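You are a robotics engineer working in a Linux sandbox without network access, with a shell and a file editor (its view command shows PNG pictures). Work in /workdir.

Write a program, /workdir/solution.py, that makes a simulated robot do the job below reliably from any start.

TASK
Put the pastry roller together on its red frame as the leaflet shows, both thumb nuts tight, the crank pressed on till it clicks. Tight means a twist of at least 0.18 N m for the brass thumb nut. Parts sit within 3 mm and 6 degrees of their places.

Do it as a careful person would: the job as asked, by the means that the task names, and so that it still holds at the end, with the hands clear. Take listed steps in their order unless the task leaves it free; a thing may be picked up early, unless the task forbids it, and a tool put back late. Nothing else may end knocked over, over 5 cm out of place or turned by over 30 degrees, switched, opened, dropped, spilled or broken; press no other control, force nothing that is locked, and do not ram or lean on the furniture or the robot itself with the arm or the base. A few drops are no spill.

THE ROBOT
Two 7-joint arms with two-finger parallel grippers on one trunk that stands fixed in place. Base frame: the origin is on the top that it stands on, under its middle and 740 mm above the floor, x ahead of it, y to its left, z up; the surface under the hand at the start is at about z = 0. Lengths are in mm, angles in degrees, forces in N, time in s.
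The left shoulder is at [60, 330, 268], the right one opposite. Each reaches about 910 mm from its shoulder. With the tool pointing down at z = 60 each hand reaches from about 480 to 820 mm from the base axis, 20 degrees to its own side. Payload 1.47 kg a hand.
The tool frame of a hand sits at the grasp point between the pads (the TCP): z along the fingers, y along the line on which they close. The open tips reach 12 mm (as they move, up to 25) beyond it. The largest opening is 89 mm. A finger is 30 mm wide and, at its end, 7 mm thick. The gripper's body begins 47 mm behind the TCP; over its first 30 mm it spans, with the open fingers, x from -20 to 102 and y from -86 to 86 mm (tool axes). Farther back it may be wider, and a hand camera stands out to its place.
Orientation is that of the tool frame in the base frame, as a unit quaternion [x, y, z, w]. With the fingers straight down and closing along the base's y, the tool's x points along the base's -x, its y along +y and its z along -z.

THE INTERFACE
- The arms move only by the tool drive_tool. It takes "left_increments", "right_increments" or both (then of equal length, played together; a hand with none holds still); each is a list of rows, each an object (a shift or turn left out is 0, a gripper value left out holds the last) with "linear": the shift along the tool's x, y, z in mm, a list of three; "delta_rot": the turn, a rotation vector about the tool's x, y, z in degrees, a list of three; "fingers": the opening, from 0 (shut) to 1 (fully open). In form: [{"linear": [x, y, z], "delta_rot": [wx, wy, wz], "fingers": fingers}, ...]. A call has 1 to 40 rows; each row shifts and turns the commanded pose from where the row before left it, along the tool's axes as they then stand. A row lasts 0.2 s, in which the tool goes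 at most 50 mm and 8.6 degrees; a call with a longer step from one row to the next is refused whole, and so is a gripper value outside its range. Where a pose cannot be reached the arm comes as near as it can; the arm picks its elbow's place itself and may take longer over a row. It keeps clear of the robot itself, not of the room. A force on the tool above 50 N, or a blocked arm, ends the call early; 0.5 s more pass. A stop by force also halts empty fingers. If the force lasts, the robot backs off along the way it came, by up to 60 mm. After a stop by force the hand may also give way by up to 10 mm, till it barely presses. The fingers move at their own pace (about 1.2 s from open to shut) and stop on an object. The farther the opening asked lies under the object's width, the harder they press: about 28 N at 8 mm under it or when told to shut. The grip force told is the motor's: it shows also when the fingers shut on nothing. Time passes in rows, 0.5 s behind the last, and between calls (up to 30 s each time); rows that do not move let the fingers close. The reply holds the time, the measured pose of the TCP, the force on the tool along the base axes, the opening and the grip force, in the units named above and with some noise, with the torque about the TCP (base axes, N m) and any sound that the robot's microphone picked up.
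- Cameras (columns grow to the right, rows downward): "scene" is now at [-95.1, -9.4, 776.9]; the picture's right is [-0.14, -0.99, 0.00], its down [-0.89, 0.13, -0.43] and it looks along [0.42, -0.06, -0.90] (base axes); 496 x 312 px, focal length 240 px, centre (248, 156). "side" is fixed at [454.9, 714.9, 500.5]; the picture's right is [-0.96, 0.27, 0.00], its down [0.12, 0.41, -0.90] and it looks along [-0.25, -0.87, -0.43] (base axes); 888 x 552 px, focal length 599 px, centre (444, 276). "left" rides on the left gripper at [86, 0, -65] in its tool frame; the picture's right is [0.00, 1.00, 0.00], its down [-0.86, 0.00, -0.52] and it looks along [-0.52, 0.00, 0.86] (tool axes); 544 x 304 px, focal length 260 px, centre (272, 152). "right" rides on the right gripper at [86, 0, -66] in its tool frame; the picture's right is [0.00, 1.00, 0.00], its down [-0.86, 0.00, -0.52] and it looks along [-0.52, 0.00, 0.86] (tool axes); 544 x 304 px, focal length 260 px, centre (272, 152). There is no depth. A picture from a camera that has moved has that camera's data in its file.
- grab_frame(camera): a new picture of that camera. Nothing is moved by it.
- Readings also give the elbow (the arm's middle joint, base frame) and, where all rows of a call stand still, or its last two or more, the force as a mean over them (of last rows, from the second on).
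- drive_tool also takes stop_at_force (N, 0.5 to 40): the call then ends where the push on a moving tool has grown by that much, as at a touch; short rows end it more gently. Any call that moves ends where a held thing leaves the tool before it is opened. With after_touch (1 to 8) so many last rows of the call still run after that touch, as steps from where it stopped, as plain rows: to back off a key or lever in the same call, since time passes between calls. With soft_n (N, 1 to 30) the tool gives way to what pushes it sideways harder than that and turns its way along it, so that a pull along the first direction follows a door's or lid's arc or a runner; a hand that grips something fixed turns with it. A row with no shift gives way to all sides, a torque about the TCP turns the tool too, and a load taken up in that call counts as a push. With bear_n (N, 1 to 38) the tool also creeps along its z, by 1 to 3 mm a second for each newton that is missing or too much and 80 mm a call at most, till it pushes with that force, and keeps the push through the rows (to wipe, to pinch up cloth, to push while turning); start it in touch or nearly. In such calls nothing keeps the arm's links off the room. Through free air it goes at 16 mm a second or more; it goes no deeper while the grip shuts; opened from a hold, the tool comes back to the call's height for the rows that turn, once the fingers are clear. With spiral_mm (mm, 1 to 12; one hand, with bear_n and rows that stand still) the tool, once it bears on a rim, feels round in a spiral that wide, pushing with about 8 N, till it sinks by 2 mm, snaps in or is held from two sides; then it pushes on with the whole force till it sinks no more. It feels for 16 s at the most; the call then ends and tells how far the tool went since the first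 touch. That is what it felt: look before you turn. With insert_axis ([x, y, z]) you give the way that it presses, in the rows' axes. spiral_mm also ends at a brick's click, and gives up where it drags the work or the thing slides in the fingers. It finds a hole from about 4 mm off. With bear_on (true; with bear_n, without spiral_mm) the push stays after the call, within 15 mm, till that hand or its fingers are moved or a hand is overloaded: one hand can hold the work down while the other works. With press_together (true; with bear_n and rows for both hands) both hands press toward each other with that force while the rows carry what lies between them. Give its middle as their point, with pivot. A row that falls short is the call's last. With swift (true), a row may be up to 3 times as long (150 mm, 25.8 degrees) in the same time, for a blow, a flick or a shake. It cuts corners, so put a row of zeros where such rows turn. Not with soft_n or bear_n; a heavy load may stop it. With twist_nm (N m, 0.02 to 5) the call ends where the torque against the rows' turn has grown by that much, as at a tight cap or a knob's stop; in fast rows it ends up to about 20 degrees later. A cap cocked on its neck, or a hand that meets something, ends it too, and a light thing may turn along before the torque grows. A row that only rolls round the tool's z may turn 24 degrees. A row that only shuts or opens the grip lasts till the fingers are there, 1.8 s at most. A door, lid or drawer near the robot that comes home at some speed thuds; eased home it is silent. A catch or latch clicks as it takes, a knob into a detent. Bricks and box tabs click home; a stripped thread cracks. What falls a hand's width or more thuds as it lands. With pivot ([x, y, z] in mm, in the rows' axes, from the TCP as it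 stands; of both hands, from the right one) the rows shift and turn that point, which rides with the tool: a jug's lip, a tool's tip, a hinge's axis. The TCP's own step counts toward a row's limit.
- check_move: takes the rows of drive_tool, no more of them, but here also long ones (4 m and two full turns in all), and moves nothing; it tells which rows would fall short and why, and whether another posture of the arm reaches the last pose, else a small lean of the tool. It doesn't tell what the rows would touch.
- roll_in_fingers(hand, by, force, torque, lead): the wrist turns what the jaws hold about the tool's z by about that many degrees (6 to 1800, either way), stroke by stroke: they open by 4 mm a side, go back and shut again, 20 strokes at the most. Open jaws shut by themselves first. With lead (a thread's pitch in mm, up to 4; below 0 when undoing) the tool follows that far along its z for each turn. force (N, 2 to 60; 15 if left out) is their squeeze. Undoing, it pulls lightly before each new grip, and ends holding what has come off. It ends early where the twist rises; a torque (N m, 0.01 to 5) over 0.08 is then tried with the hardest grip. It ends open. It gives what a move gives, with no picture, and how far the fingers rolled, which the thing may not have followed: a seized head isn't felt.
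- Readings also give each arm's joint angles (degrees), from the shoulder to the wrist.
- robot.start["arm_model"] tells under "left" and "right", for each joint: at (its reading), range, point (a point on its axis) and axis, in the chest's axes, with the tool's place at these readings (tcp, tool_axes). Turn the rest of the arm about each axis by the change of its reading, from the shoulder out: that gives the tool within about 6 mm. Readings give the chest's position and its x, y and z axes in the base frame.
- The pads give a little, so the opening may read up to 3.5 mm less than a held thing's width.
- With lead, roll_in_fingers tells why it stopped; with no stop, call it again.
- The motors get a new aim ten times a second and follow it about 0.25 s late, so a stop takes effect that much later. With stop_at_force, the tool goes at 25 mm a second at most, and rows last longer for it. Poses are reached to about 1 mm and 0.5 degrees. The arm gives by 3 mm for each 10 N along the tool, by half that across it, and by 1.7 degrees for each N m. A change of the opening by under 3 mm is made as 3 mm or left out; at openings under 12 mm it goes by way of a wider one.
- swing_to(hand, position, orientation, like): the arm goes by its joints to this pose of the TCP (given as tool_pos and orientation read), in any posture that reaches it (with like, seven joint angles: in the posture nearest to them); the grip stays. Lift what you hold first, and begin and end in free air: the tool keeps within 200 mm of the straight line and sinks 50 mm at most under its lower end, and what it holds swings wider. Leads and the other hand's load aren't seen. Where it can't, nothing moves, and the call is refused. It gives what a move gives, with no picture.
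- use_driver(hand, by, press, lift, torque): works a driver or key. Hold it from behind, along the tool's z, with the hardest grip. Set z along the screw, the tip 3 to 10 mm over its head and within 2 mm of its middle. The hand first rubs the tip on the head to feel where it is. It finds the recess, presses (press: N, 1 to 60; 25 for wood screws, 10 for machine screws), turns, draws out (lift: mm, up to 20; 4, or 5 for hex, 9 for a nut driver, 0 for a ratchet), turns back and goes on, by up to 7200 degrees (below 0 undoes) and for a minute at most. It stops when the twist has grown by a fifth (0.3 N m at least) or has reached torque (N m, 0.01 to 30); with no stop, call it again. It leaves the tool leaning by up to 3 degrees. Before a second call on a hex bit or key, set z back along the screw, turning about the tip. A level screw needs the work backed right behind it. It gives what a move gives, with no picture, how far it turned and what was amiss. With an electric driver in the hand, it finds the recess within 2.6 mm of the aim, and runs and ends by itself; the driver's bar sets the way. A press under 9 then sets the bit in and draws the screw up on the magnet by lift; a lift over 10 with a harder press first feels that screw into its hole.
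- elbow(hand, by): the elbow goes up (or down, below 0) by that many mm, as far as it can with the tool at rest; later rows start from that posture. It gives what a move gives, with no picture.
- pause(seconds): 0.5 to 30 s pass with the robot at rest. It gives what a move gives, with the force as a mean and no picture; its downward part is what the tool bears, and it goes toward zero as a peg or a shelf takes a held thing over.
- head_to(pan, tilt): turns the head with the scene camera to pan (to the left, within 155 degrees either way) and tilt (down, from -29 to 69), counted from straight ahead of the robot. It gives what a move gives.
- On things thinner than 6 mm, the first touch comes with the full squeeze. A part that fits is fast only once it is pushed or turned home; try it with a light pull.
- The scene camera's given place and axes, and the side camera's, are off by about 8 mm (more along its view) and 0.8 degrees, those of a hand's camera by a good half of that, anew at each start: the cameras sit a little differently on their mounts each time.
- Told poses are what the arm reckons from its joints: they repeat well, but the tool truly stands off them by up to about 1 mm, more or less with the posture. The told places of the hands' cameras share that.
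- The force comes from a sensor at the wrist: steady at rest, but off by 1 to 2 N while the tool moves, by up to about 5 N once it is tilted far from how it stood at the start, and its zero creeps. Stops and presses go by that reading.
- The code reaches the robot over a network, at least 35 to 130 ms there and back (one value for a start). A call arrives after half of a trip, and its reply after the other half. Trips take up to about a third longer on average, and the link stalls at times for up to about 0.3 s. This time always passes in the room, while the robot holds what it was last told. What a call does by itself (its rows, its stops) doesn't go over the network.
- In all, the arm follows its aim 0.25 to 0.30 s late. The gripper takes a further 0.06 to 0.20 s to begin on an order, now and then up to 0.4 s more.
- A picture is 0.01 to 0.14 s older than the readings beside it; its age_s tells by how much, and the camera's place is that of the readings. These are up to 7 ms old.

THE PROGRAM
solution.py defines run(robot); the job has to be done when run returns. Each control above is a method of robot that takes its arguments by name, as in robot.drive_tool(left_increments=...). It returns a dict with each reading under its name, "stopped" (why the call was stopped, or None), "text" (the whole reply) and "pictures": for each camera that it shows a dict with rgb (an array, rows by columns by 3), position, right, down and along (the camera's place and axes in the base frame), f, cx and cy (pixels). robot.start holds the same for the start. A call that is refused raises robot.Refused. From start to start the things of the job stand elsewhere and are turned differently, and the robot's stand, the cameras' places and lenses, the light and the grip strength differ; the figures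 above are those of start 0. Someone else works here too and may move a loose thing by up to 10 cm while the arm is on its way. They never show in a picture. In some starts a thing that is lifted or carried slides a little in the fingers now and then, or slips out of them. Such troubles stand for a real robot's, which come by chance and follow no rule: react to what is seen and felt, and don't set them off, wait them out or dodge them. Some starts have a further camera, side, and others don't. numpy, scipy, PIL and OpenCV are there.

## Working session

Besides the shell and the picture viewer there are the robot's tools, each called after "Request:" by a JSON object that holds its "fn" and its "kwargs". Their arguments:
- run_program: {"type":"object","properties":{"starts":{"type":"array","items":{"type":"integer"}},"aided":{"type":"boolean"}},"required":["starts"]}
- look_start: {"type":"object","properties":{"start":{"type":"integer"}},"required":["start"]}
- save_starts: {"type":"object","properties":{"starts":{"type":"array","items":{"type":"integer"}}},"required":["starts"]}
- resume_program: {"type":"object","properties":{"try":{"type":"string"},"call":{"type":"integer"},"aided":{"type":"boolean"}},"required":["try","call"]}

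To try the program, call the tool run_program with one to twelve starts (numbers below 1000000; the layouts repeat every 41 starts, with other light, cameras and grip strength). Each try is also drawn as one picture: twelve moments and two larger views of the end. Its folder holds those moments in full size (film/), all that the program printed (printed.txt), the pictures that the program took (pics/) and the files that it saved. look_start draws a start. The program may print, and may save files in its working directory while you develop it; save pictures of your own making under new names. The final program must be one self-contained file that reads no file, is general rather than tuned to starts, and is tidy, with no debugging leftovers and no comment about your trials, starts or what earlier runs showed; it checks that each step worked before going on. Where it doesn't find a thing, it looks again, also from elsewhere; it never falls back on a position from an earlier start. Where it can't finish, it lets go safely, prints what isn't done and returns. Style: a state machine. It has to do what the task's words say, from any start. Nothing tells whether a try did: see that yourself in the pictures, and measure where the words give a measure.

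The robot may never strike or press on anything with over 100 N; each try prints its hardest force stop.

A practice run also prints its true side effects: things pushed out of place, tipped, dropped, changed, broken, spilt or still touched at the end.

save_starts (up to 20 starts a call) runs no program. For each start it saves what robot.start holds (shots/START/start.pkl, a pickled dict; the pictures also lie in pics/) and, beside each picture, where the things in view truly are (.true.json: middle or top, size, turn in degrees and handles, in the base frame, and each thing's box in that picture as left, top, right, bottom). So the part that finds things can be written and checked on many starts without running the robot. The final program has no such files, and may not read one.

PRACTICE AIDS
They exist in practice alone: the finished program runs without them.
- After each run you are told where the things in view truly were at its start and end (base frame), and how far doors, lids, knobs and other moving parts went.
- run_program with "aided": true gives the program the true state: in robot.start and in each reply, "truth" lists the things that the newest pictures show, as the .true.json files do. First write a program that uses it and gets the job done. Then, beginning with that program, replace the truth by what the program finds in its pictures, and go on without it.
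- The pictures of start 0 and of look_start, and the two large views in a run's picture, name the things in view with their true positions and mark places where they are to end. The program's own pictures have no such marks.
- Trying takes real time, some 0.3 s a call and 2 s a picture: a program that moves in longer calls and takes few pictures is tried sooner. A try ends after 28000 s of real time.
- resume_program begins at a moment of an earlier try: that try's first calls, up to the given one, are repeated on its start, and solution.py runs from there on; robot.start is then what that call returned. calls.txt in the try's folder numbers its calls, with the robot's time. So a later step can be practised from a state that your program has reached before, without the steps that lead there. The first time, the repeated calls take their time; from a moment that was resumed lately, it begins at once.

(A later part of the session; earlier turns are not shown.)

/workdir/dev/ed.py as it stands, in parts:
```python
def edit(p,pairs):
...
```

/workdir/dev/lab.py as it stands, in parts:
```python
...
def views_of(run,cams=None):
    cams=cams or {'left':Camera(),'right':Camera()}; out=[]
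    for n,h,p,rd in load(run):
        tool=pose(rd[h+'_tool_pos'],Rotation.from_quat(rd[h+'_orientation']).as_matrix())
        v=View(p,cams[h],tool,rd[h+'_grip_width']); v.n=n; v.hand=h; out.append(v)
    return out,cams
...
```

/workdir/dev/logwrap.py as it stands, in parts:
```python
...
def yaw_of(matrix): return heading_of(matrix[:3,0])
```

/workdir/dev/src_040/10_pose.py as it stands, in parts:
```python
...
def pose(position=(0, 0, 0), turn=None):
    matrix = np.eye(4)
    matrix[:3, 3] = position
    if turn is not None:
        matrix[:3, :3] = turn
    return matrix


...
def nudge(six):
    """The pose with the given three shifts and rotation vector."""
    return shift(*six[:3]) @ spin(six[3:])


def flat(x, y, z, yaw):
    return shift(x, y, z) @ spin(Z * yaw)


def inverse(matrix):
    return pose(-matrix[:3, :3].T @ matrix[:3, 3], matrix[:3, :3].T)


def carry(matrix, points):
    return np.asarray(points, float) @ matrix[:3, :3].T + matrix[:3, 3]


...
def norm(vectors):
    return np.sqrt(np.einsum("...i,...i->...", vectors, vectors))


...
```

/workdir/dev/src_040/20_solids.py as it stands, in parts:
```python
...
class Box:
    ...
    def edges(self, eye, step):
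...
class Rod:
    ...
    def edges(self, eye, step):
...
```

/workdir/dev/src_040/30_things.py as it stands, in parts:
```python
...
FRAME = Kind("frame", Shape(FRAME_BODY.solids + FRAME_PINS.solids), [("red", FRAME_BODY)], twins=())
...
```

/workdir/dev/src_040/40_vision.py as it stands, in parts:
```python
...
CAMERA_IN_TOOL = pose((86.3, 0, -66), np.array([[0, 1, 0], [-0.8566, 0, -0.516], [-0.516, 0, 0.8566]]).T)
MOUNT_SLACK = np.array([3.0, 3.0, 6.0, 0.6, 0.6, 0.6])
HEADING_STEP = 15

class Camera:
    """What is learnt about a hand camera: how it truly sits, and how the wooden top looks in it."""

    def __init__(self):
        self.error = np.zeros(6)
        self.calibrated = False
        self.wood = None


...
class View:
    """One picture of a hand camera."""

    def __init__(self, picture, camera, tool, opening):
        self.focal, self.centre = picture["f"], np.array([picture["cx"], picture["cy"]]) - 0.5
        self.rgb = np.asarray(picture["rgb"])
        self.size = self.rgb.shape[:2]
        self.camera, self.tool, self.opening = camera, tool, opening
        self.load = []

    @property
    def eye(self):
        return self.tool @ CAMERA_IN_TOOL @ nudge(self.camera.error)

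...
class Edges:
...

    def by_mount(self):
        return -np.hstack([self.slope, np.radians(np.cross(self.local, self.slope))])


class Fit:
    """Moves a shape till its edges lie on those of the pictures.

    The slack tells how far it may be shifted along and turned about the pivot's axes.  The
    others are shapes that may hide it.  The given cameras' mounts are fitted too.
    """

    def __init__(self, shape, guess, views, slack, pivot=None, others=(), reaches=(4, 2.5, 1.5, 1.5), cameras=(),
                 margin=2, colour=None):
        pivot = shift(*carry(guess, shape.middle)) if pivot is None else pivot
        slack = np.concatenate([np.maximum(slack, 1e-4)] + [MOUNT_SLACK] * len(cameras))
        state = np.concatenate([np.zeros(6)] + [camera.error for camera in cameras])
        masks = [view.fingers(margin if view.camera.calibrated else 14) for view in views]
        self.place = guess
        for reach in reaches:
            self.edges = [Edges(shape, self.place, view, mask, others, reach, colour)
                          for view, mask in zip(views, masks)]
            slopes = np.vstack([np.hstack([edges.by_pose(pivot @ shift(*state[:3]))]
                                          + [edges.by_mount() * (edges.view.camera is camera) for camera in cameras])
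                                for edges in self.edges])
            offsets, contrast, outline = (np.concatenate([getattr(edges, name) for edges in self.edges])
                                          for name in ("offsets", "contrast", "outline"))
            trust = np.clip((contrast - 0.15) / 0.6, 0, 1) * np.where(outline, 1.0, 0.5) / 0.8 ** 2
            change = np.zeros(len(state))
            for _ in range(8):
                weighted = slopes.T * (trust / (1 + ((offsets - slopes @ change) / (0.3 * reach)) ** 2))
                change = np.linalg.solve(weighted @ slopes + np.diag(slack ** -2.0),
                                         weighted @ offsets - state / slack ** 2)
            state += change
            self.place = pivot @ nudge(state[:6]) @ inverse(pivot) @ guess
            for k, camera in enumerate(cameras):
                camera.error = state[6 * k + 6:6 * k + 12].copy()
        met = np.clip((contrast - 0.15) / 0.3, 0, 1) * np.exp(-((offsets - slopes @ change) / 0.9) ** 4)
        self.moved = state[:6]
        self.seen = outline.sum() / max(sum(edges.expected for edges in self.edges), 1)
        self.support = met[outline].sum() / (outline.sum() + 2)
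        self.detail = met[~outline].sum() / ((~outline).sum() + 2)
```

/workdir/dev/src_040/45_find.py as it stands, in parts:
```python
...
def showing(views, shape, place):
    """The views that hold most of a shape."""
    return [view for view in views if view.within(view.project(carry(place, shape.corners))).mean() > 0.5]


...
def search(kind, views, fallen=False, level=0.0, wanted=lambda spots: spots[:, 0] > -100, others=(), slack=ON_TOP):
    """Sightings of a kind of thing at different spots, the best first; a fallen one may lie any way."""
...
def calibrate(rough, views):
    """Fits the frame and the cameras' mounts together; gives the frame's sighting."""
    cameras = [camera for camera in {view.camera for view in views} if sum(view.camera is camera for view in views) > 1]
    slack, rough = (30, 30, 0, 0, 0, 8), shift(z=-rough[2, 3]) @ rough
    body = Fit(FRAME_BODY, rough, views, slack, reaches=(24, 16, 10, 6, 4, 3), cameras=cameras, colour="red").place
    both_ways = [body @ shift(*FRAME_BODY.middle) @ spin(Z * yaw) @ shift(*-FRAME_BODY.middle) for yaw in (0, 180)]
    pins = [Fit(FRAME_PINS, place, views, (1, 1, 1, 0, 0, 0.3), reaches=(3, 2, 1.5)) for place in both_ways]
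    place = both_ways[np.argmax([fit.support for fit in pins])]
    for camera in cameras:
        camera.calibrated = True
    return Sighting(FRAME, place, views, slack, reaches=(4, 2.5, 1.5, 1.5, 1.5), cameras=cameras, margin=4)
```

```bash
cd /workdir; python3 - <<'E'
exec(open('/workdir/dev/ed.py').read())
edit('40_vision.py',[
("""MOUNT_SLACK = np.array([3.0, 3.0, 6.0, 0.6, 0.6, 0.6])
""",""),
('''how the wooden top looks in it."""

''','''how the wooden top looks in it."""

    slack = np.array([3.0, 3.0, 6.0, 0.6, 0.6, 0.6])

'''),
('''    """One picture of a hand camera."""

''','''    """One picture of a hand camera; its error is how far the hand truly stood off its told pose."""

    slack = np.array([0.5, 0.5, 0.5, 0.1, 0.1, 0.1])

'''),
("        self.load = []\n","        self.error, self.load = np.zeros(6), []\n"),
("nudge(self.camera.error)","nudge(self.camera.error + self.error)"),
("others are shapes that may hide it.  The given cameras' mounts are fitted too.","others are shapes that may hide it.  The errors of the unsure cameras and views are fitted too."),
("1.5, 1.5), cameras=(),","1.5, 1.5), unsure=(),"),
("[MOUNT_SLACK] * len(cameras))","[one.slack for one in unsure])"),
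("[camera.error for camera in cameras])\n        masks","[one.error for one in unsure])\n        masks"),
("[edges.by_mount() * (edges.view.camera is camera) for camera in cameras])","[edges.by_eye() * (one in (edges.view, edges.view.camera)) for one in unsure])"),
("def by_mount(self)","def by_eye(self)"),
("""            for k, camera in enumerate(cameras):
                camera.error = state""","""            for k, one in enumerate(unsure):
                one.error = state"""),
])
edit('45_find.py',[("cameras=cameras, colour","unsure=cameras, colour"),
("reaches=(4, 2.5, 1.5, 1.5, 1.5), cameras=cameras, margin=4)","reaches=(6, 4, 2.5, 1.5, 1.5), unsure=cameras + views, margin=4)")])
E
cat > dev/t_cal2.py <<'E'
exec(open('/workdir/dev/lab.py').read())
import glob,copy,multiprocessing,re
def one(run):
    V,c=views_of(run); n=int(re.search(r'\[(\d+)\] frame',open(f'/workdir/runs/{run}/out.txt').read()).group(1))
    V=[v for v in V if v.n<=n]; [v.tones for v in V]
    F=search(FRAME,V[:6])[0]; S=showing(V,FRAME.shape,F.place)
    t=time.process_time(); s=calibrate(F.place,S); t=time.process_time()-t
    true=flat(round(s.place[0,3]/10)*10,round(s.place[1,3]/10)*10,0,0)
    sup=[Fit(FRAME.shape,s.place,[v],np.zeros(6),reaches=(1.5,),margin=4).support for v in S]
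    got={h:k.error.copy() for h,k in c.items()}
    # reference: frame at its true place
    Fit(FRAME.shape,true,S,np.zeros(6),reaches=(6,4,2.5,1.5,1.5,1.5),unsure=list(c.values())+S,margin=4)
    p=carry(inverse(CAMERA_IN_TOOL),np.array([[0,0,10.],[0,0,60],[70,0,10]]))
    e=[norm(carry(nudge(got[h]),p)-carry(nudge(c[h].error),p)).max() for h in c]
    return run,(s.place-true)[:2,3],yaw_of(s.place),s.fit.support,min(sup),e,max(np.abs(v.error[:3]).max() for v in S),t,got
if __name__=='__main__':
    exec(sys.argv[2] if len(sys.argv)>2 else '')
    runs=[d.split('/')[-1] for g in sys.argv[1].split(',') for d in sorted(glob.glob(f'/workdir/runs/{g}*'))]
    with multiprocessing.Pool(2) as pool: R=pool.map(one,runs,1)
    for r in R: print(r[0],r[1],'yaw %.2f sup %.2f min %.2f'%r[2:5],np.array(r[5]),'%.1f t%.1f'%r[6:8],r[8]['right'])
    print('rms xy',np.sqrt(np.mean([r[1]**2 for r in R])),'yaw',np.sqrt(np.mean([r[2]**2 for r in R])),'near',np.sqrt(np.mean([np.square(r[5]) for r in R])))
E
time python3 dev/t_cal2.py 038,039,040
```

```text
038_start104 [0.49 0.37] yaw -0.05 sup 0.88 min 0.83 [0.19 0.19] 0.5 t1.8 [  1.64  -2.05 -10.12   0.49   0.27   0.18]
038_start109 [0.04 0.15] yaw 0.03 sup 0.89 min 0.83 [0.07 0.08] 0.5 t1.7 [ 1.92 -2.14  3.56 -0.11  0.05  0.01]
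038_start42 [-0.05 -0.09] yaw 0.05 sup 0.90 min 0.87 [0.08 0.12] 0.4 t2.2 [-0.53  0.78  3.37  0.53 -0.06  0.33]
038_start47 [0.01 0.38] yaw 0.12 sup 0.87 min 0.79 [0.22 0.27] 0.3 t2.3 [ 0.05  1.48 -3.37 -0.16  0.33  0.27]
038_start49 [ 0.15 -0.19] yaw 0.24 sup 0.83 min 0.73 [0.52 0.39] 0.3 t4.5 [ 0.56 -0.51  1.35  0.89 -0.26 -0.15]
038_start51 [-0.03 -0.53] yaw 0.06 sup 0.90 min 0.76 [0.25 0.11] 0.7 t3.9 [-4.23  2.69 -2.39  0.25  0.36 -0.08]
038_start54 [-0.41  0.05] yaw -0.17 sup 0.89 min 0.80 [0.42 0.23] 0.5 t3.7 [ 0.52 -6.8   1.15  0.01  0.22  0.21]
038_start59 [0.01 0.27] yaw 0.22 sup 0.91 min 0.81 [0.3  0.41] 0.5 t3.9 [ 0.99  5.13  4.31  0.25 -0.28 -0.03]
038_start71 [-0.48 -0.2 ] yaw 0.00 sup 0.89 min 0.78 [0.28 0.11] 0.4 t1.8 [ 1.79  1.56  8.26 -0.26 -0.58  0.21]
038_start77 [-0.08  0.04] yaw 0.08 sup 0.90 min 0.85 [0.07 0.14] 0.3 t1.8 [ 4.43 -0.11  2.46  0.11  0.22  0.44]
038_start78 [ 0.01 -0.19] yaw -0.13 sup 0.91 min 0.82 [0.19 0.23] 0.3 t2.8 [-2.8  -0.12  2.24  0.17  0.34 -0.35]
038_start80 [-0.42  0.  ] yaw 0.18 sup 0.82 min 0.72 [0.17 0.27] 0.6 t2.5 [-0.89 -3.65 -5.58 -0.19  0.26 -0.36]
039_start118 [ 0.36 -0.41] yaw -0.17 sup 0.92 min 0.89 [0.26 0.32] 0.6 t2.4 [ 2.97 -2.22 -1.93  0.38 -0.    0.08]
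039_start150 [0.05 0.13] yaw -0.02 sup 0.87 min 0.76 [0.05 0.05] 0.3 t2.3 [ 2.01  0.6  -2.92  0.57  0.47  0.14]
039_start41 [ 0.04 -0.1 ] yaw -0.06 sup 0.87 min 0.83 [0.05 0.08] 0.4 t1.8 [-7.97 -0.07 -1.96  0.04  0.01 -0.45]
039_start43 [-0.01  0.02] yaw 0.08 sup 0.89 min 0.83 [0.12 0.11] 0.3 t4.1 [-3.44  3.64 -6.41  0.33  0.12 -0.1 ]
039_start44 [0.08 0.05] yaw 0.11 sup 0.92 min 0.86 [0.16 0.23] 0.3 t2.8 [-3.57 -0.68 -5.02  0.18  0.06  0.01]
039_start45 [-0.44 -0.07] yaw -0.04 sup 0.91 min 0.80 [0.27 0.05] 0.4 t1.5 [-2.95  2.55 -1.57 -0.16 -0.18 -0.08]
039_start46 [ 0.43 -0.06] yaw 0.23 sup 0.90 min 0.85 [0.47 0.49] 0.8 t3.2 [-4.17 -3.08  6.97 -0.55  0.32 -0.02]
039_start48 [ 0.14 -0.45] yaw 0.04 sup 0.88 min 0.75 [0.19 0.09] 0.7 t2.4 [-0.34 -2.28  3.91 -0.14 -0.16  0.68]
039_start50 [0.05 0.19] yaw 0.15 sup 0.85 min 0.75 [0.22 0.27] 0.3 t3.7 [ 0.18  2.79  5.33 -0.38  0.68 -0.22]
039_start52 [-0.06 -0.15] yaw -0.09 sup 0.91 min 0.76 [0.15 0.17] 0.2 t4.6 [-2.81 -1.4  -8.38 -0.32  0.18  0.06]
039_start53 [-0.26 -0.35] yaw -0.07 sup 0.91 min 0.84 [0.26 0.1 ] 0.4 t1.5 [ 1.21 -2.64 -0.75  0.26 -0.36 -0.16]
039_start55 [ 0.06 -0.04] yaw 0.06 sup 0.89 min 0.78 [0.08 0.1 ] 0.2 t1.7 [-2.29 -6.33  3.04 -0.11  0.05 -0.07]
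040_start56 [ 0.05 -0.03] yaw -0.04 sup 0.91 min 0.85 [0.03 0.07] 0.3 t2.9 [-3.19  5.08  8.75  0.03 -0.04 -0.39]
040_start57 [0.47 0.53] yaw 0.16 sup 0.88 min 0.79 [0.47 0.24] 0.8 t1.8 [ 1.78  3.11  6.9  -0.36  0.21  0.02]
040_start58 [-0.14  0.14] yaw 0.16 sup 0.88 min 0.79 [0.17 0.3 ] 0.5 t3.3 [-2.36  0.5  -0.63  0.39 -0.3   0.18]
040_start61 [-0.01  0.05] yaw 0.11 sup 0.88 min 0.83 [0.14 0.2 ] 0.2 t1.8 [-3.13  2.5   6.57 -0.36  0.09 -0.1 ]
040_start62 [ 0.22 -0.22] yaw 0.03 sup 0.89 min 0.79 [0.19 0.07] 0.5 t2.5 [-0.98 -1.43 10.6  -0.24 -0.14 -0.25]
040_start64 [ 0.04 -0.14] yaw 0.17 sup 0.84 min 0.79 [0.23 0.3 ] 0.4 t3.7 [-1.32 -1.33 10.2  -0.38  0.61 -0.56]
040_start65 [-0.01  0.07] yaw -0.03 sup 0.88 min 0.85 [0.08 0.1 ] 0.3 t1.4 [-0.26 -0.66 -0.81 -0.41 -0.03  0.19]
040_start66 [-0.36  0.28] yaw 0.19 sup 0.84 min 0.71 [0.19 0.41] 0.5 t3.7 [ 3.01  0.74 -5.14  0.1  -0.06 -0.21]
040_start67 [ 0.15 -0.05] yaw -0.04 sup 0.85 min 0.77 [0.04 0.18] 0.4 t3.1 [-2.31  2.87 -6.59 -0.13 -0.49  0.04]
040_start69 [0.21 0.13] yaw 0.49 sup 0.91 min 0.86 [0.74 0.8 ] 0.7 t2.2 [ 5.25 -0.83 -2.93 -0.28  0.58 -0.22]
040_start70 [-0.12 -0.36] yaw -0.28 sup 0.83 min 0.73 [0.39 0.52] 0.6 t2.3 [-3.03 -1.26  1.   -0.15 -0.34  0.39]
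040_start72 [-0.39  0.32] yaw 0.25 sup 0.88 min 0.75 [0.21 0.56] 0.6 t1.7 [ 0.3  -5.23 -4.59  0.57 -0.38  0.42]
rms xy 0.24148158851947307 yaw 0.15614975949971754 near 0.2770371604261618
real	1m56.748s
user	3m48.981s
sys	0m1.454s
```

```bash
cd /workdir; ls; wc -l src/*; cat src/80_job.py
```

```text
dev
pics
runs
shots
solution.py
src
start0
    13 src/00_head.py
    67 src/10_pose.py
   173 src/20_solids.py
   168 src/30_things.py
   210 src/40_vision.py
   160 src/45_find.py
   194 src/50_arm.py
   217 src/60_room.py
   279 src/70_plan.py
   691 src/80_job.py
  2172 total


# ---------------------------------------------------------------- the job

SURVEY = (("left", 260), ("right", -240), ("right", -420), ("right", -600), ("left", 90), ("left", -80))
FLOORS = (130, 180, 225, 280, 340)
NEAR_BY = np.array([1.5, 1.5, 0.2, 0.0, 0.0, 0.4])
IN_NOTCHES = np.array([0.3, 2.0, 0.5, 0.0, 0.0, 0.0])
IN_PLACE = np.array([0.6, 0.6, 3.0, 1.0, 1.0, 1.0])
IN_HAND = np.array([1.5, 0.0, 1.5, 0.0, 2.0, 0.0])
PATIENCE = 24
THREAD, LEAD, TIGHT = 7.3, 1.25, 0.26


def viewpoint(target, yaw, lean, distance):
    """The pose from which a hand camera looks at a spot; the lean is a rotation vector."""
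    back = distance * np.array([0.34, 0, -0.94]) - CAMERA_IN_TOOL[:3, 3]
    return shift(*target) @ spin(lean) @ spin(Z * yaw) @ FINGERS_DOWN @ shift(*back)


def viewpoints(obstacles, arm, target, distance):
    """The easiest viewpoint on each side of a spot with its cost, the easiest first."""
    hinge = unit(np.cross(Z, target - arm.kinematics.shoulder))
    found = []
    for yaw in (90, 180, -90, 0):
        tools = [(abs(lean) / 12, viewpoint(target, yaw, lean * hinge, distance + abs(lean)))
                 for lean in (0, -15, 15, -30, 30, -42)]
        found.append(min(((obstacles.cost(arm, tool, 0) + extra, tool) for extra, tool in tools), key=first_of))
    return sorted((option for option in found if option[0] < 12), key=first_of)


class Job:
    """The state machine.  Each state is a method that does its part and returns the next state."""

    def __init__(self, robot):
        self.arms = {hand: Arm(robot, hand) for hand in ("left", "right")}
        self.room, self.steps, self.views = Room(), leaflet_steps(), []
        self.arm, self.parked, self.refusal = self.arms["left"], set(), robot.Refused
        self.pick = self.hold = self.target = self.last_seen = self.stuck = None
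        self.begin_step()

    def begin_step(self):
        """Forgets what went wrong with the step before."""
        self.setbacks, self.vain_searches, self.fastened = 0, 0, False
        self.mistaken, self.failed_picks, self.failed_grips = [], [], []

    def run(self, state):
        last_resorts = iter([self.give_up, self.withdraw])
        while state is not None:
            checkpoint(self, state)  #dev
            try:
                state = state()
            except (Trouble, self.refusal) as trouble:
                print(f"{self.step.label}: {trouble}")
                self.setbacks += 1
                state = self.recover if self.setbacks < PATIENCE else next(last_resorts, None)
        for step in self.steps[len(self.room.built):]:
            print(f"Not done: {step.label}")

    @property
    def step(self):
        return self.steps[min(len(self.room.built), len(self.steps) - 1)]

    @property
    def both(self):
        """The arms, the working one first."""
        return sorted(self.arms.values(), key=lambda arm: arm is not self.arm)

    # ------------------------------------------------------------ moving and looking

    def ways_to(self, arm, goal, aside):
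        """Ways that rise as far as they must to keep clear of everything, the best first.

        While they rise and sink they also move so far away from the other arm.
        """
        obstacles, ways = self.room.obstacles(), []
        hand = hand_shape(round(max(arm.opening, 45)))

        def gap(tools):
            loaded = [] if self.hold is None else tools
            return min([obstacles.load_clearance(self.step.kind, tool @ self.hold) for tool in loaded]
                       + [obstacles.clearance(hand, tool) for tool in tools])

        def above(tool):
            away = aside * unit((tool[:3, 3] - arm.kinematics.shoulder * (1, -1, 1)) * (1, 1, 0))
            heights = sorted({max(floor, tool[2, 3]) for floor in FLOORS})
            tools = [shift(*away) @ raised(tool, height) for height in heights]
            return [tool for tool in tools if arm.kinematics.best(tool)[1] < math.inf]

        starts, ends = above(arm.aim) or [arm.aim], above(goal)
        for start, end in sorted(itertools.product(starts, ends), key=lambda pair: pair[0][2, 3] + pair[1][2, 3]):
            arc = [start] + arm.arc(start, end)
            ramps = [low + share * (high - low)
                     for low, high in ((arm.aim, start), (goal, end)) for share in (0.3, 0.6) if aside]
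            ways.append((-min(gap(arc + ramps), 22), arc + [goal]))
            if sum(option[0] <= -22 for option in ways) == 3:
                break
        return [way for narrowness, way in sorted(ways, key=first_of) if narrowness < -4]

    def travel(self, goal, *onward, opening=None):
        """Takes the working arm to a pose; False if there is no way there and onward."""
        ways = (way for aside in (0, 70, 140) for way in self.ways_to(self.arm, goal, aside)[:3:2])
        way = next((way for way in ways if self.arm.reaches(*way, *onward)), None)
        log("travel", self.arm.hand, goal[:3, 3], way and round(way[0][2, 3]))  #dev
        if way is not None:
            self.parked.discard(self.arm)
            for leg in np.array_split(way, math.ceil(len(way) / 12)):
                self.arm.go(*leg, opening=opening, rest=2 * np.array_equal(leg[-1], goal))
                self.arm.raise_elbow()
        return way is not None

    def work_with(self, arm):
        """Parks the other arm at its side of the table; the left one swings, which keeps its elbow off the wall."""
        for other in set(self.arms.values()) - self.parked - {arm}:
            self.arm = other
            if other.hand == "left":
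                goal = flat(310, np.clip(self.room.frame[1, 3] + 660, 310, 600), 330, 210) @ FINGERS_DOWN
                there = other.swing(goal) or self.travel(goal)
            else:
                goal = flat(300, -700, 330, 122) @ FINGERS_DOWN
                there = self.travel(goal) or other.swing(goal)
            if not there:
                raise Trouble(f"the {other.hand} arm can't get out of the way")
            self.parked.add(other)
        self.arm = arm

    def look(self):
        view = self.arm.look()
        if view.camera.calibrated:
            self.room.note_wood(view)
        return view

    def look_at(self, target, distance, count):
        """Views of a spot from so many sides, by the arm that has it easiest."""
        obstacles, views = self.room.obstacles(), []
        options = [(cost + 3 * (arm is not self.arm) + 9 * (not arm.camera.calibrated), arm, tool)
                   for arm in self.both for cost, tool in viewpoints(obstacles, arm, target, distance)]
        for _, arm, tool in sorted(options, key=first_of)[:count + 2]:
            if len(views) < count:
                self.work_with(arm)
                views += [self.look()] if self.travel(tool, opening=0) else []
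        return views

    def missing(self, kind):
        """How many parts of a kind are still needed and not known to lie anywhere."""
        needed = sum(step.kind is kind for step in self.steps[len(self.room.built):])
        return needed - len(self.room.lying(kind))

    def missing_kinds(self):
        return [kind for kind in dict.fromkeys(step.kind for step in self.steps) if self.missing(kind) > 0]

    def note_things(self, sightings, views, least):
        """Notes missing parts that were sighted; of two that claim one spot the likelier counts."""
        room = self.room
        for sighting in sorted(sightings, key=lambda found: -found.merit):
            kind, rivals = sighting.kind, [thing for thing in room.loose if overlap(thing, sighting)]
            log("sighting", kind.name, sighting.spot, sighting.place[2, :3], sighting.merit, len(rivals))  #dev
            merit = sighting.merit - 0.2 * room.is_unlikely(sighting)
            doubts = sum(kind.gap(sighting.place, place) < 5 for place in self.mistaken)
            if (merit > least + 0.17 * doubts and self.missing(kind) > 0 and not room.is_in_the_work(sighting)
                    and all(thing.kind is not kind and Sighting(thing.kind, thing.place, views).merit < merit - 0.1
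                            for thing in rivals)):
                room.loose = [thing for thing in room.loose if thing not in rivals] + [Thing(kind, sighting.place)]

    def confirm(self, thing, views):
        """Fits a loose thing to views; gives how it shows in the last of them."""
        others = self.room.shapes()
        fit = Fit(thing.kind.shape, thing.place, views, thing.slack, others=others, reaches=(6, 4, 2.5, 1.5))
        sighting = Sighting(thing.kind, fit.place, views[-1:], others=others, reaches=(2.5, 1.5))
        log("confirm", thing.kind.name, sighting.spot, fit.moved, np.array([sighting.merit, sighting.likeness, fit.support, fit.detail, fit.seen, sighting.filled, sighting.apart]))  #dev
        if sighting.likeness > 0.3:
            thing.lies_at(fit.place)
        return sighting

    def sight_on_frame(self, views):
        """Where the views show the part on its way or in its place, if they do, and whether it is home."""
        step, room = self.step, self.room
        best = None
        for short, roll in itertools.product(np.arange(0, step.entry + 1, 5), step.rolls):
            sighting = Sighting(step.kind, room.frame @ step.short_by(short, roll), views, IN_PLACE, room.shapes())
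            best = sighting if best is None or sighting.likeness > best.likeness else best
            if best.likeness > 0.7:
                break
        short = (inverse(room.frame) @ best.place - step.place)[:3, 3] @ step.back
        log("on frame", short, best.fit.moved, np.array([best.likeness, best.fit.support, best.fit.detail, best.fit.seen, best.filled]))  #dev
        if best.likeness < 0.52:
            return None, False
        return best.place, short < step.leeway and abs(best.fit.moved[0]) < 2.4

    def lose(self, spot):
        """Notes that the part is no longer where it was, but somewhere near a spot."""
        self.last_seen, self.hold = spot * (1, 1, 0), None
        self.setbacks += 1

    def forget(self, thing):
        """Notes that a loose part doesn't lie as it was taken to."""
        self.room.loose.remove(thing)
        self.mistaken.append(thing.place)
        self.lose(thing.spot)

    def check_load(self):
        """Looks whether the part is still in the fingers and how it lies there; gives the view."""
        arm, kind, width, view = self.arm, self.step.kind, self.pick.grip.width, self.look()
        pads, expected = arm.tool @ shift(z=tip_reach(width) - 6), arm.tool @ self.hold
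        if not arm.holds(width):
            self.lose(carry(expected, kind.shape.middle))
            raise Trouble("it slipped out of the fingers")

        def slid(doubt, z=0, turn=0):
            guess = pads @ nudge((0, 0, z, 0, turn, 0)) @ inverse(pads) @ expected
            sighting = Sighting(kind, guess, [view], IN_HAND, others, pivot=pads, reaches=(6, 4, 2.5, 1.5, 1.5))
            return sighting.likeness - doubt, inverse(pads) @ sighting.place @ inverse(expected) @ pads

        others = self.room.shapes()
        options = [slid(0)]
        if options[0][0] < 0.58:
            options += [slid(0.1, z=z) for z in (-5, 5, 10)]
            options += [slid(0.2, turn=side * turn) for turn in (10, 22, 36, 52, 70, 88) for side in (-1, 1)]
        likeness, slide = max(options, key=first_of)
        log("load", arm.opening, np.array([options[0][0], likeness]), *[np.r_[s[[0, 2], 3], turn_of(s)[1]] for s in (options[0][1], slide)])  #dev
        if abs(turn_of(slide)[1]) < 4:
            sunk = slide[2, 3] - slide[0, 3] * np.divide(*carry(inverse(pads), view.eye[:3, 3])[::-2])
            slide = shift(z=sunk * (abs(sunk) > 2))
        if likeness > 0.35:
            self.hold = inverse(arm.tool) @ pads @ slide @ inverse(pads) @ expected
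            if np.abs(slide - np.eye(4)).max() > 0.01: log("  SLID", slide[2, 3], turn_of(slide)[1])  #dev
        view.load = [(kind.shape, arm.tool @ self.hold)]
        return view

    def is_askew(self):
        """Whether the part lies so far off its planned grip that it can't be put on."""
        off = self.hold @ self.pick.grip.tool
        return norm(turn_of(off)) > 12 or norm(off[:3, 3]) > 9

    def goal(self, distance):
        """The tool's pose when the part is so far short of its place."""
        return self.target @ self.step.short_by(distance) @ inverse(self.hold)

    def shortfall(self):
        """How far the part in the fingers is short of its place."""
        return (inverse(self.target) @ self.arm.tool @ self.hold - self.step.place)[:3, 3] @ self.step.back

    def let_go(self):
        self.arm.grip(self.pick.grip.width + 7)
        self.arm.drive(rest=1)
        self.hold = self.target = None

    # ------------------------------------------------------------ states: getting to know the place

    def survey(self):
        """Looks over the table with both hand cameras and finds the frame."""
        self.views = []
        for hand, y in SURVEY:
            self.arm = arm = self.arms[hand]
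            goal = viewpoint((320, y, 0), 90, -20 * X, 370)
            if not self.views and arm.drive(raised(arm.aim, 330), opening=0):
                arm.swing(goal)
            arm.go(*arm.arc(arm.aim, goal), opening=0, rest=1)
            self.views.append(arm.look())
            self.room.note_wood(self.views[-1])
        frames = search(FRAME, self.views)
        if not frames:
            self.setbacks += PATIENCE // 3
            raise Trouble("the red frame is not to be seen")
        self.room.frame = frames[0].place
        self.room.outline()
        return self.calibrate

    def calibrate(self):
        """Looks at the frame from three sides with each hand, which tells how the cameras truly sit."""
        room = self.room
        for arm in self.arms.values():
            self.work_with(arm)
            options = viewpoints(room.obstacles(), arm, carry(room.frame, (-15, 0, 40)), 285)[:3]
            for _, tool in sorted(options, key=lambda option: arm.kinematics.best(option[1])[0][6]):
                if self.travel(tool):
                    self.views.append(arm.look())
        sighting = calibrate(room.frame, showing(self.views, FRAME.shape, room.frame))
        log("frame", sighting.place[:3, 3], yaw_of(sighting.place), sighting.fit.support, *[arm.camera.error for arm in self.arms.values()])  #dev
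        if sighting.fit.support < 0.45:
            raise Trouble("the red frame can't be measured")
        room.frame, room.measured = sighting.place, True
        room.bare[:] = False
        for view in self.views:
            room.note_wood(view)
        sightings = [found for kind in self.missing_kinds() for found in room.search_table(kind, self.views, False)]
< truncated lines 306-393 >
...stride=5, stop_at_force=6):
            arm.drive(shift(*shove.way) @ shove.tool, stride=5, stop_at_force=10)
            arm.go(shift(*-5 * unit(shove.way)) @ arm.aim)
        arm.go(arm.aim @ shift(z=-60), stride=12)
        return self.choose

    def approach(self):
        """Makes sure that the part still lies there, and comes down round it."""
        arm, pick, thing = self.arm, self.pick, self.pick.thing
        above, views = arm.aim, [self.look()]
        sighting = self.confirm(thing, views)
        there = sighting.merit > 0.5 - 0.07 * self.vain_searches or sighting.likeness > 0.55
        if there:
            arm.go(pick.tool @ shift(z=-40), rest=2)
            sighting = self.confirm(thing, views + [self.look()])
            there = sighting.merit > 0.3 or sighting.likeness > 0.55
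        if not there:
            self.forget(thing)
            self.failed_picks.append(pick)
            arm.go(above)
            return self.choose
        if not (arm.step_to(pick.tool @ shift(z=-8), stride=5, stop_at_force=8)
                and arm.step_to(pick.tool, stride=3, stop_at_force=8)):
            self.fail_pick("the fingers met something on the way down")
        log("at grasp", (inverse(pick.tool) @ arm.tool)[:3, 3], arm.force)  #dev
        return self.grasp

    def fail_pick(self, reason):
        self.failed_picks.append(self.pick)
        self.last_seen = self.pick.thing.spot * (1, 1, 0)
        raise Trouble(reason)

    def shut(self):
        """Shuts the fingers on the part."""
        self.arm.grip(0)
        self.arm.drive(rest=2)
        if not self.arm.holds(self.pick.grip.width) or self.arm.opening > self.pick.grip.width + 3:
            self.fail_pick("the fingers did not close on it")

    def grasp(self):
        """Shuts the fingers, measures how the part lies in them and lifts it."""
        arm, pick, kind = self.arm, self.pick, self.step.kind
        self.shut()
        lay, pinched = pick.thing.place @ pick.twin, arm.tool @ inverse(pick.grip.tool)
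        expected = flat(*pinched[:2, 3], lay[2, 3], turn_of(pinched @ inverse(lay))[2]) @ pose(turn=lay[:3, :3])
        fit = Fit(kind.shape, expected, [self.look()], (1.5, 1.5, 0.1, 0, 0, 0.7), reaches=(5, 3, 1.5, 1.5))
        log("gripped", arm.opening, arm.force, fit.moved, np.array([fit.support, fit.detail, fit.seen]))  #dev
        self.hold = inverse(arm.tool) @ fit.place
        self.room.loose.remove(pick.thing)
        self.mistaken = []
        aside = way_out(self.room.obstacles(), kind, fit.place, arm.tool, pick.grip.width)
        log("aside", aside)  #dev
        arm.go(shift(z=7) @ arm.aim, shift(*aside + 7 * Z) @ arm.aim, stride=7)
        arm.go(shift(z=45) @ arm.aim, stride=20, rest=1)
        self.check_load()
        return self.offer if pick.direct and not self.is_askew() else self.set_down

    def set_down(self):
        """Puts the part on a free spot of the table."""
        arm, step, planned = self.arm, self.step, self.hold
        self.setbacks += 1
        for place in itertools.islice(stopovers(self.room, self.both, step, planned, self.pick.grip.width), 12):
            tool = place @ inverse(planned)
            if self.travel(shift(z=65) @ tool, tool):
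                self.check_load()
                swung = norm(turn_of(inverse(planned) @ self.hold)) > 12
                if swung and self.setbacks < PATIENCE:
                    return self.set_down
                if arm.drive(shift(z=12) @ tool, stride=5, stop_at_force=5):
                    arm.step_to(shift(z=-2) @ tool, stride=2, stop_at_force=5)
                log("set down", (arm.tool - tool)[:3, 3], arm.force)  #dev
                self.let_go()
                if swung or not step.kind.can_rest(place):
                    self.last_seen = place[:3, 3] * (1, 1, 0)
                else:
                    self.room.loose.append(Thing(step.kind, step.kind.grounded(place)))
                arm.go(arm.aim @ shift(z=-50), stride=20)
                return self.choose
        return self.let_down

    def let_down(self):
        """Lowers the part right where it is till it rests on something, and lets go."""
        arm, kind = self.arm, self.step.kind
        place, above = arm.tool @ self.hold, arm.aim
        arm.drive(shift(z=-kind.lowest(place) - 2) @ above, stride=4, stop_at_force=5)
        self.let_go()
        self.lose(carry(place, kind.shape.middle))
        self.failed_picks.append(self.pick)
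        arm.go(above, stride=12)
        return self.choose

    # ------------------------------------------------------------ states: putting a part on

    def close_in(self, gap, stride):
        """Brings the part so near to where it first meets the work."""
        if not self.arm.step_to(self.goal(self.step.entry + gap), stride=stride, stop_at_force=8):
            raise Trouble("it was stopped on the way to its place")

    def offer(self):
        """Brings the part in front of its place and measures the frame from there."""
        arm, step, frame = self.arm, self.step, self.room.frame
        places = [frame @ step.short_by(short) for short in (step.entry + 45, step.release)]
        if not self.travel(*(place @ inverse(self.hold) for place in places)):
            self.failed_grips.append((arm, self.pick.grip))
            raise Trouble("the arm can't reach its place")
        views = [self.check_load()]
        if not self.is_askew():
            self.target = frame
            self.close_in(14, stride=5)
            views.append(self.check_load())
        if self.is_askew():
            raise Trouble("it has swung in the fingers")
        others = self.room.shapes()[1:]
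        guide, place, slack = (FRAME_PINS, frame, NEAR_BY) if step.kind is not CRANK else (*others.pop(2), IN_NOTCHES)
        pivot = frame @ shift(*step.place[:3, 3])
        fit = Fit(guide, place, views, slack, pivot, others + [(FRAME_BODY, frame)], reaches=(6, 4, 2.5, 1.5))
        log("target", fit.moved, np.array([fit.support, fit.seen]))  #dev
        if fit.support > 0.3:
            self.target = fit.place @ inverse(place) @ frame
        for distance in (8, 3):
            self.close_in(distance, stride=3)
            log("aim", (arm.tool - self.goal(step.entry + distance))[:3, 3], turn_of(arm.tool @ inverse(self.goal(0))))  #dev
        return self.put_on

    @property
    def put_on(self):
        """The state that takes the part the rest of its way."""
        return {NUT: self.screw, CRANK: self.press}.get(self.step.kind, self.lower)

    def sink(self, end):
        """Moves the part on till it is so far short of its place; False if it meets something."""
        mouth = self.step.entry - 22
        for distance, stride in ((max(mouth, end), 2), (min(end + 6, mouth), 5), (end, 2)):
            if end <= distance < self.shortfall() - 1:
                free = self.arm.step_to(self.goal(distance), stride=stride, stop_at_force=6)
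                log("sink", self.shortfall(), (self.arm.tool - self.goal(self.shortfall()))[:2, 3], self.arm.force, self.arm.torque, free)  #dev
                if not free:
                    return False
        return True

    def push(self, force, **options):
        """Presses the part toward its place."""
        arm = self.arm
        axis = -self.step.back @ (inverse(self.target) @ arm.aim)[:3, :3]
        arm.drive(rest=8, bear_n=force, insert_axis=axis.tolist(), **options)
        arm.aim = pose(arm.tool[:3, 3], arm.aim[:3, :3])

    def feel(self, force=5):
        """Feels round for the holes; True if the part went on."""
        arm, before = self.arm, self.shortfall()
        jam = arm.tool[:3, 3]  #dev
        self.push(force, spiral_mm=4)
        self.target = shift(*(arm.tool - self.goal(self.shortfall()))[:3, 3]) @ self.target
        log("feel", self.shortfall(), arm.tool[:3, 3] - jam, arm.stopped)  #dev
        return self.shortfall() < before - 1.5 and norm((self.target - self.room.frame)[:3, 3]) < 7

    def work_on(self, end, enough):
        """Sinks the part, feeling for the holes wherever it is stopped farther short than is enough."""
        for _ in range(6):
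            if self.sink(end) or self.shortfall() < enough or not self.arm.holds(self.pick.grip.width):
                return
            if not self.feel():
                break
        if self.shortfall() > enough + 1.5 and self.arm.holds(self.pick.grip.width):
            raise Trouble("it does not go on")

    def lower(self):
        """Lowers the part over its posts or into its notches."""
        self.work_on(self.step.release or -1.5, self.step.release + 2)
        if self.step.kind in (DRIVE_ROLLER, TOP_ROLLER) and self.arm.holds(self.pick.grip.width):
            return self.centre
        self.let_go()
        return self.withdraw_from_part

    def centre(self):
        """Feels how far a roller can slide between its blocks, and leaves it in the middle."""
        arm, axis, ends = self.arm, self.target[:3, 1], []
        start = shift(z=2) @ pose(arm.tool[:3, 3], arm.aim[:3, :3])
        for side in (-1, 1):
            arm.go(start, stride=2, rest=1)
            if not arm.drive(shift(*side * 8 * axis) @ start, stride=1, stop_at_force=5):
                ends.append((arm.tool - start)[:3, 3] @ axis)
            log("end", ends, arm.force)  #dev
        middle = shift(*axis * (np.mean(ends) if len(ends) == 2 else 0)) @ start
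        arm.go(middle, stride=2, rest=1)
        arm.step_to(shift(z=-2) @ middle, stride=1, stop_at_force=6)
        log("centred", (inverse(self.room.frame) @ arm.tool @ self.hold)[:3, 3])  #dev
        self.let_go()
        return self.withdraw_from_part

    def screw(self):
        """Sets the nut on its stud and the open fingers evenly round it."""
        self.work_on(-1.5, THREAD + 2)
        centred = self.target @ self.step.short_by(self.shortfall()) @ self.pick.grip.tool
        held = self.arm.holds(self.pick.grip.width)
        self.let_go()
        if held and self.arm.step_to(centred, stride=2, stop_at_force=8):
            return self.tighten
        return self.withdraw_from_part

    def tighten(self):
        """Turns the nut down till it takes the torque."""
        arm = self.arm
        for _ in range(5):
            arm.raise_elbow()
            arm.call("roll_in_fingers", by=750, lead=LEAD, torque=TIGHT)
            log("rolled", arm.tool[:3, 3], arm.force, arm.torque, arm.joints)  #dev
            if arm.stopped:
                break
        self.fastened = "torque asked for" in (arm.stopped or "")
        return self.withdraw_from_part

    def press(self):
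        """Slides the crank onto its stub and presses till it clicks."""
        arm = self.arm
        self.sink(2)
        self.push(10)
        log("pushed", self.shortfall(), arm.force)  #dev
        if self.shortfall() > 5 and not self.feel(10):
            raise Trouble("it does not go on")
        for force in (17, 23, 28, 33):
            if not arm.heard_click:
                self.push(force)
                log("pushed", self.shortfall(), arm.force, arm.opening)  #dev
        if not arm.heard_click:
            raise Trouble("it does not click")
        self.fastened = True
        self.let_go()
        return self.withdraw_from_part

    def withdraw_from_part(self):
        """Backs the open hand off the part."""
        self.last_seen = carry(self.room.frame, self.step.place[:3, 3])
        self.arm.go(self.arm.aim @ shift(z=-50), stride=12)
        self.arm.go(raised(self.arm.aim, STUD_Z + 45), opening=self.pick.grip.width + 30, rest=1)
        return self.inspect

    def inspect(self):
        """Looks whether the part sits in its place."""
        step, room = self.step, self.room
        place, home = self.sight_on_frame([self.look()])
        if not home:
            views = self.look_at(carry(room.frame, step.place[:3, 3]), 230, 2)
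            place, home = self.sight_on_frame(views or [self.look()])
        if place is None:
            self.lose(carry(room.frame, step.place[:3, 3]))
            raise Trouble("it is not in its place")
        self.last_seen = None
        if not home or step.kind in (NUT, CRANK) and not self.fastened:
            self.stuck = Thing(step.kind, place)
            return self.regrip
        room.built.append((step.kind, room.frame @ step.place))
        self.begin_step()
        return self.choose if len(room.built) < len(self.steps) else self.withdraw

    def regrip(self):
        """Takes hold of a part that has stayed on its way, to go on with it."""
        self.setbacks += 2
        self.last_seen = self.stuck.spot
        for pick in sorted(direct_picks(self.room, self.both, self.step, self.stuck), key=lambda option: option.cost):
            self.work_with(pick.arm)
            if self.setbacks < PATIENCE and self.travel(pick.tool @ shift(z=-60), pick.tool, opening=pick.opening):
                self.pick = pick
                if not self.arm.step_to(pick.tool, stride=4, stop_at_force=8):
                    self.fail_pick("the fingers met something on the way down")
                self.shut()
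                self.hold, self.target, self.last_seen = inverse(pick.grip.tool), self.room.frame, None
                return self.put_on
        raise Trouble("it has stuck on its way")

    # ------------------------------------------------------------ states: troubles and the end

    def back_off(self):
        """Draws the hand out of where it is, the way it came."""
        arm = self.arm
        if self.hold is None:
            if arm.squeeze > 5 and arm.opening > 1 and self.pick:
                arm.grip(max(self.pick.opening, arm.opening + 7))
            away = arm.aim @ shift(z=-60)
        elif self.target is not None:
            away = self.goal(self.step.entry + 30)
        else:
            away = shift(z=40) @ arm.aim
        self.target = None
        if arm.aim[2, 3] < 260:
            arm.drive(away, stride=5, stop_at_force=25)
        arm.raise_elbow()

    def recover(self):
        """Frees the hand and takes up the step anew."""
        self.back_off()
        if not self.room.measured:
            return self.survey
        if len(self.room.built) == len(self.steps):
            return self.withdraw
        if self.hold is not None:
            self.check_load()
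        return self.choose if self.hold is None else self.set_down

    def give_up(self):
        """Lets go safely: on a free spot, or failing that where the part is."""
        self.back_off()
        for state in (self.set_down, self.let_down):
            if self.hold is not None:
                with contextlib.suppress(Trouble, self.refusal):
                    state()
        return self.withdraw

    def withdraw(self):
        """Takes the hands clear of the work."""
        if self.room.frame is not None:
            self.work_with(None)
        return None


def run(robot):
    job = Job(robot)
    job.run(job.survey)
```

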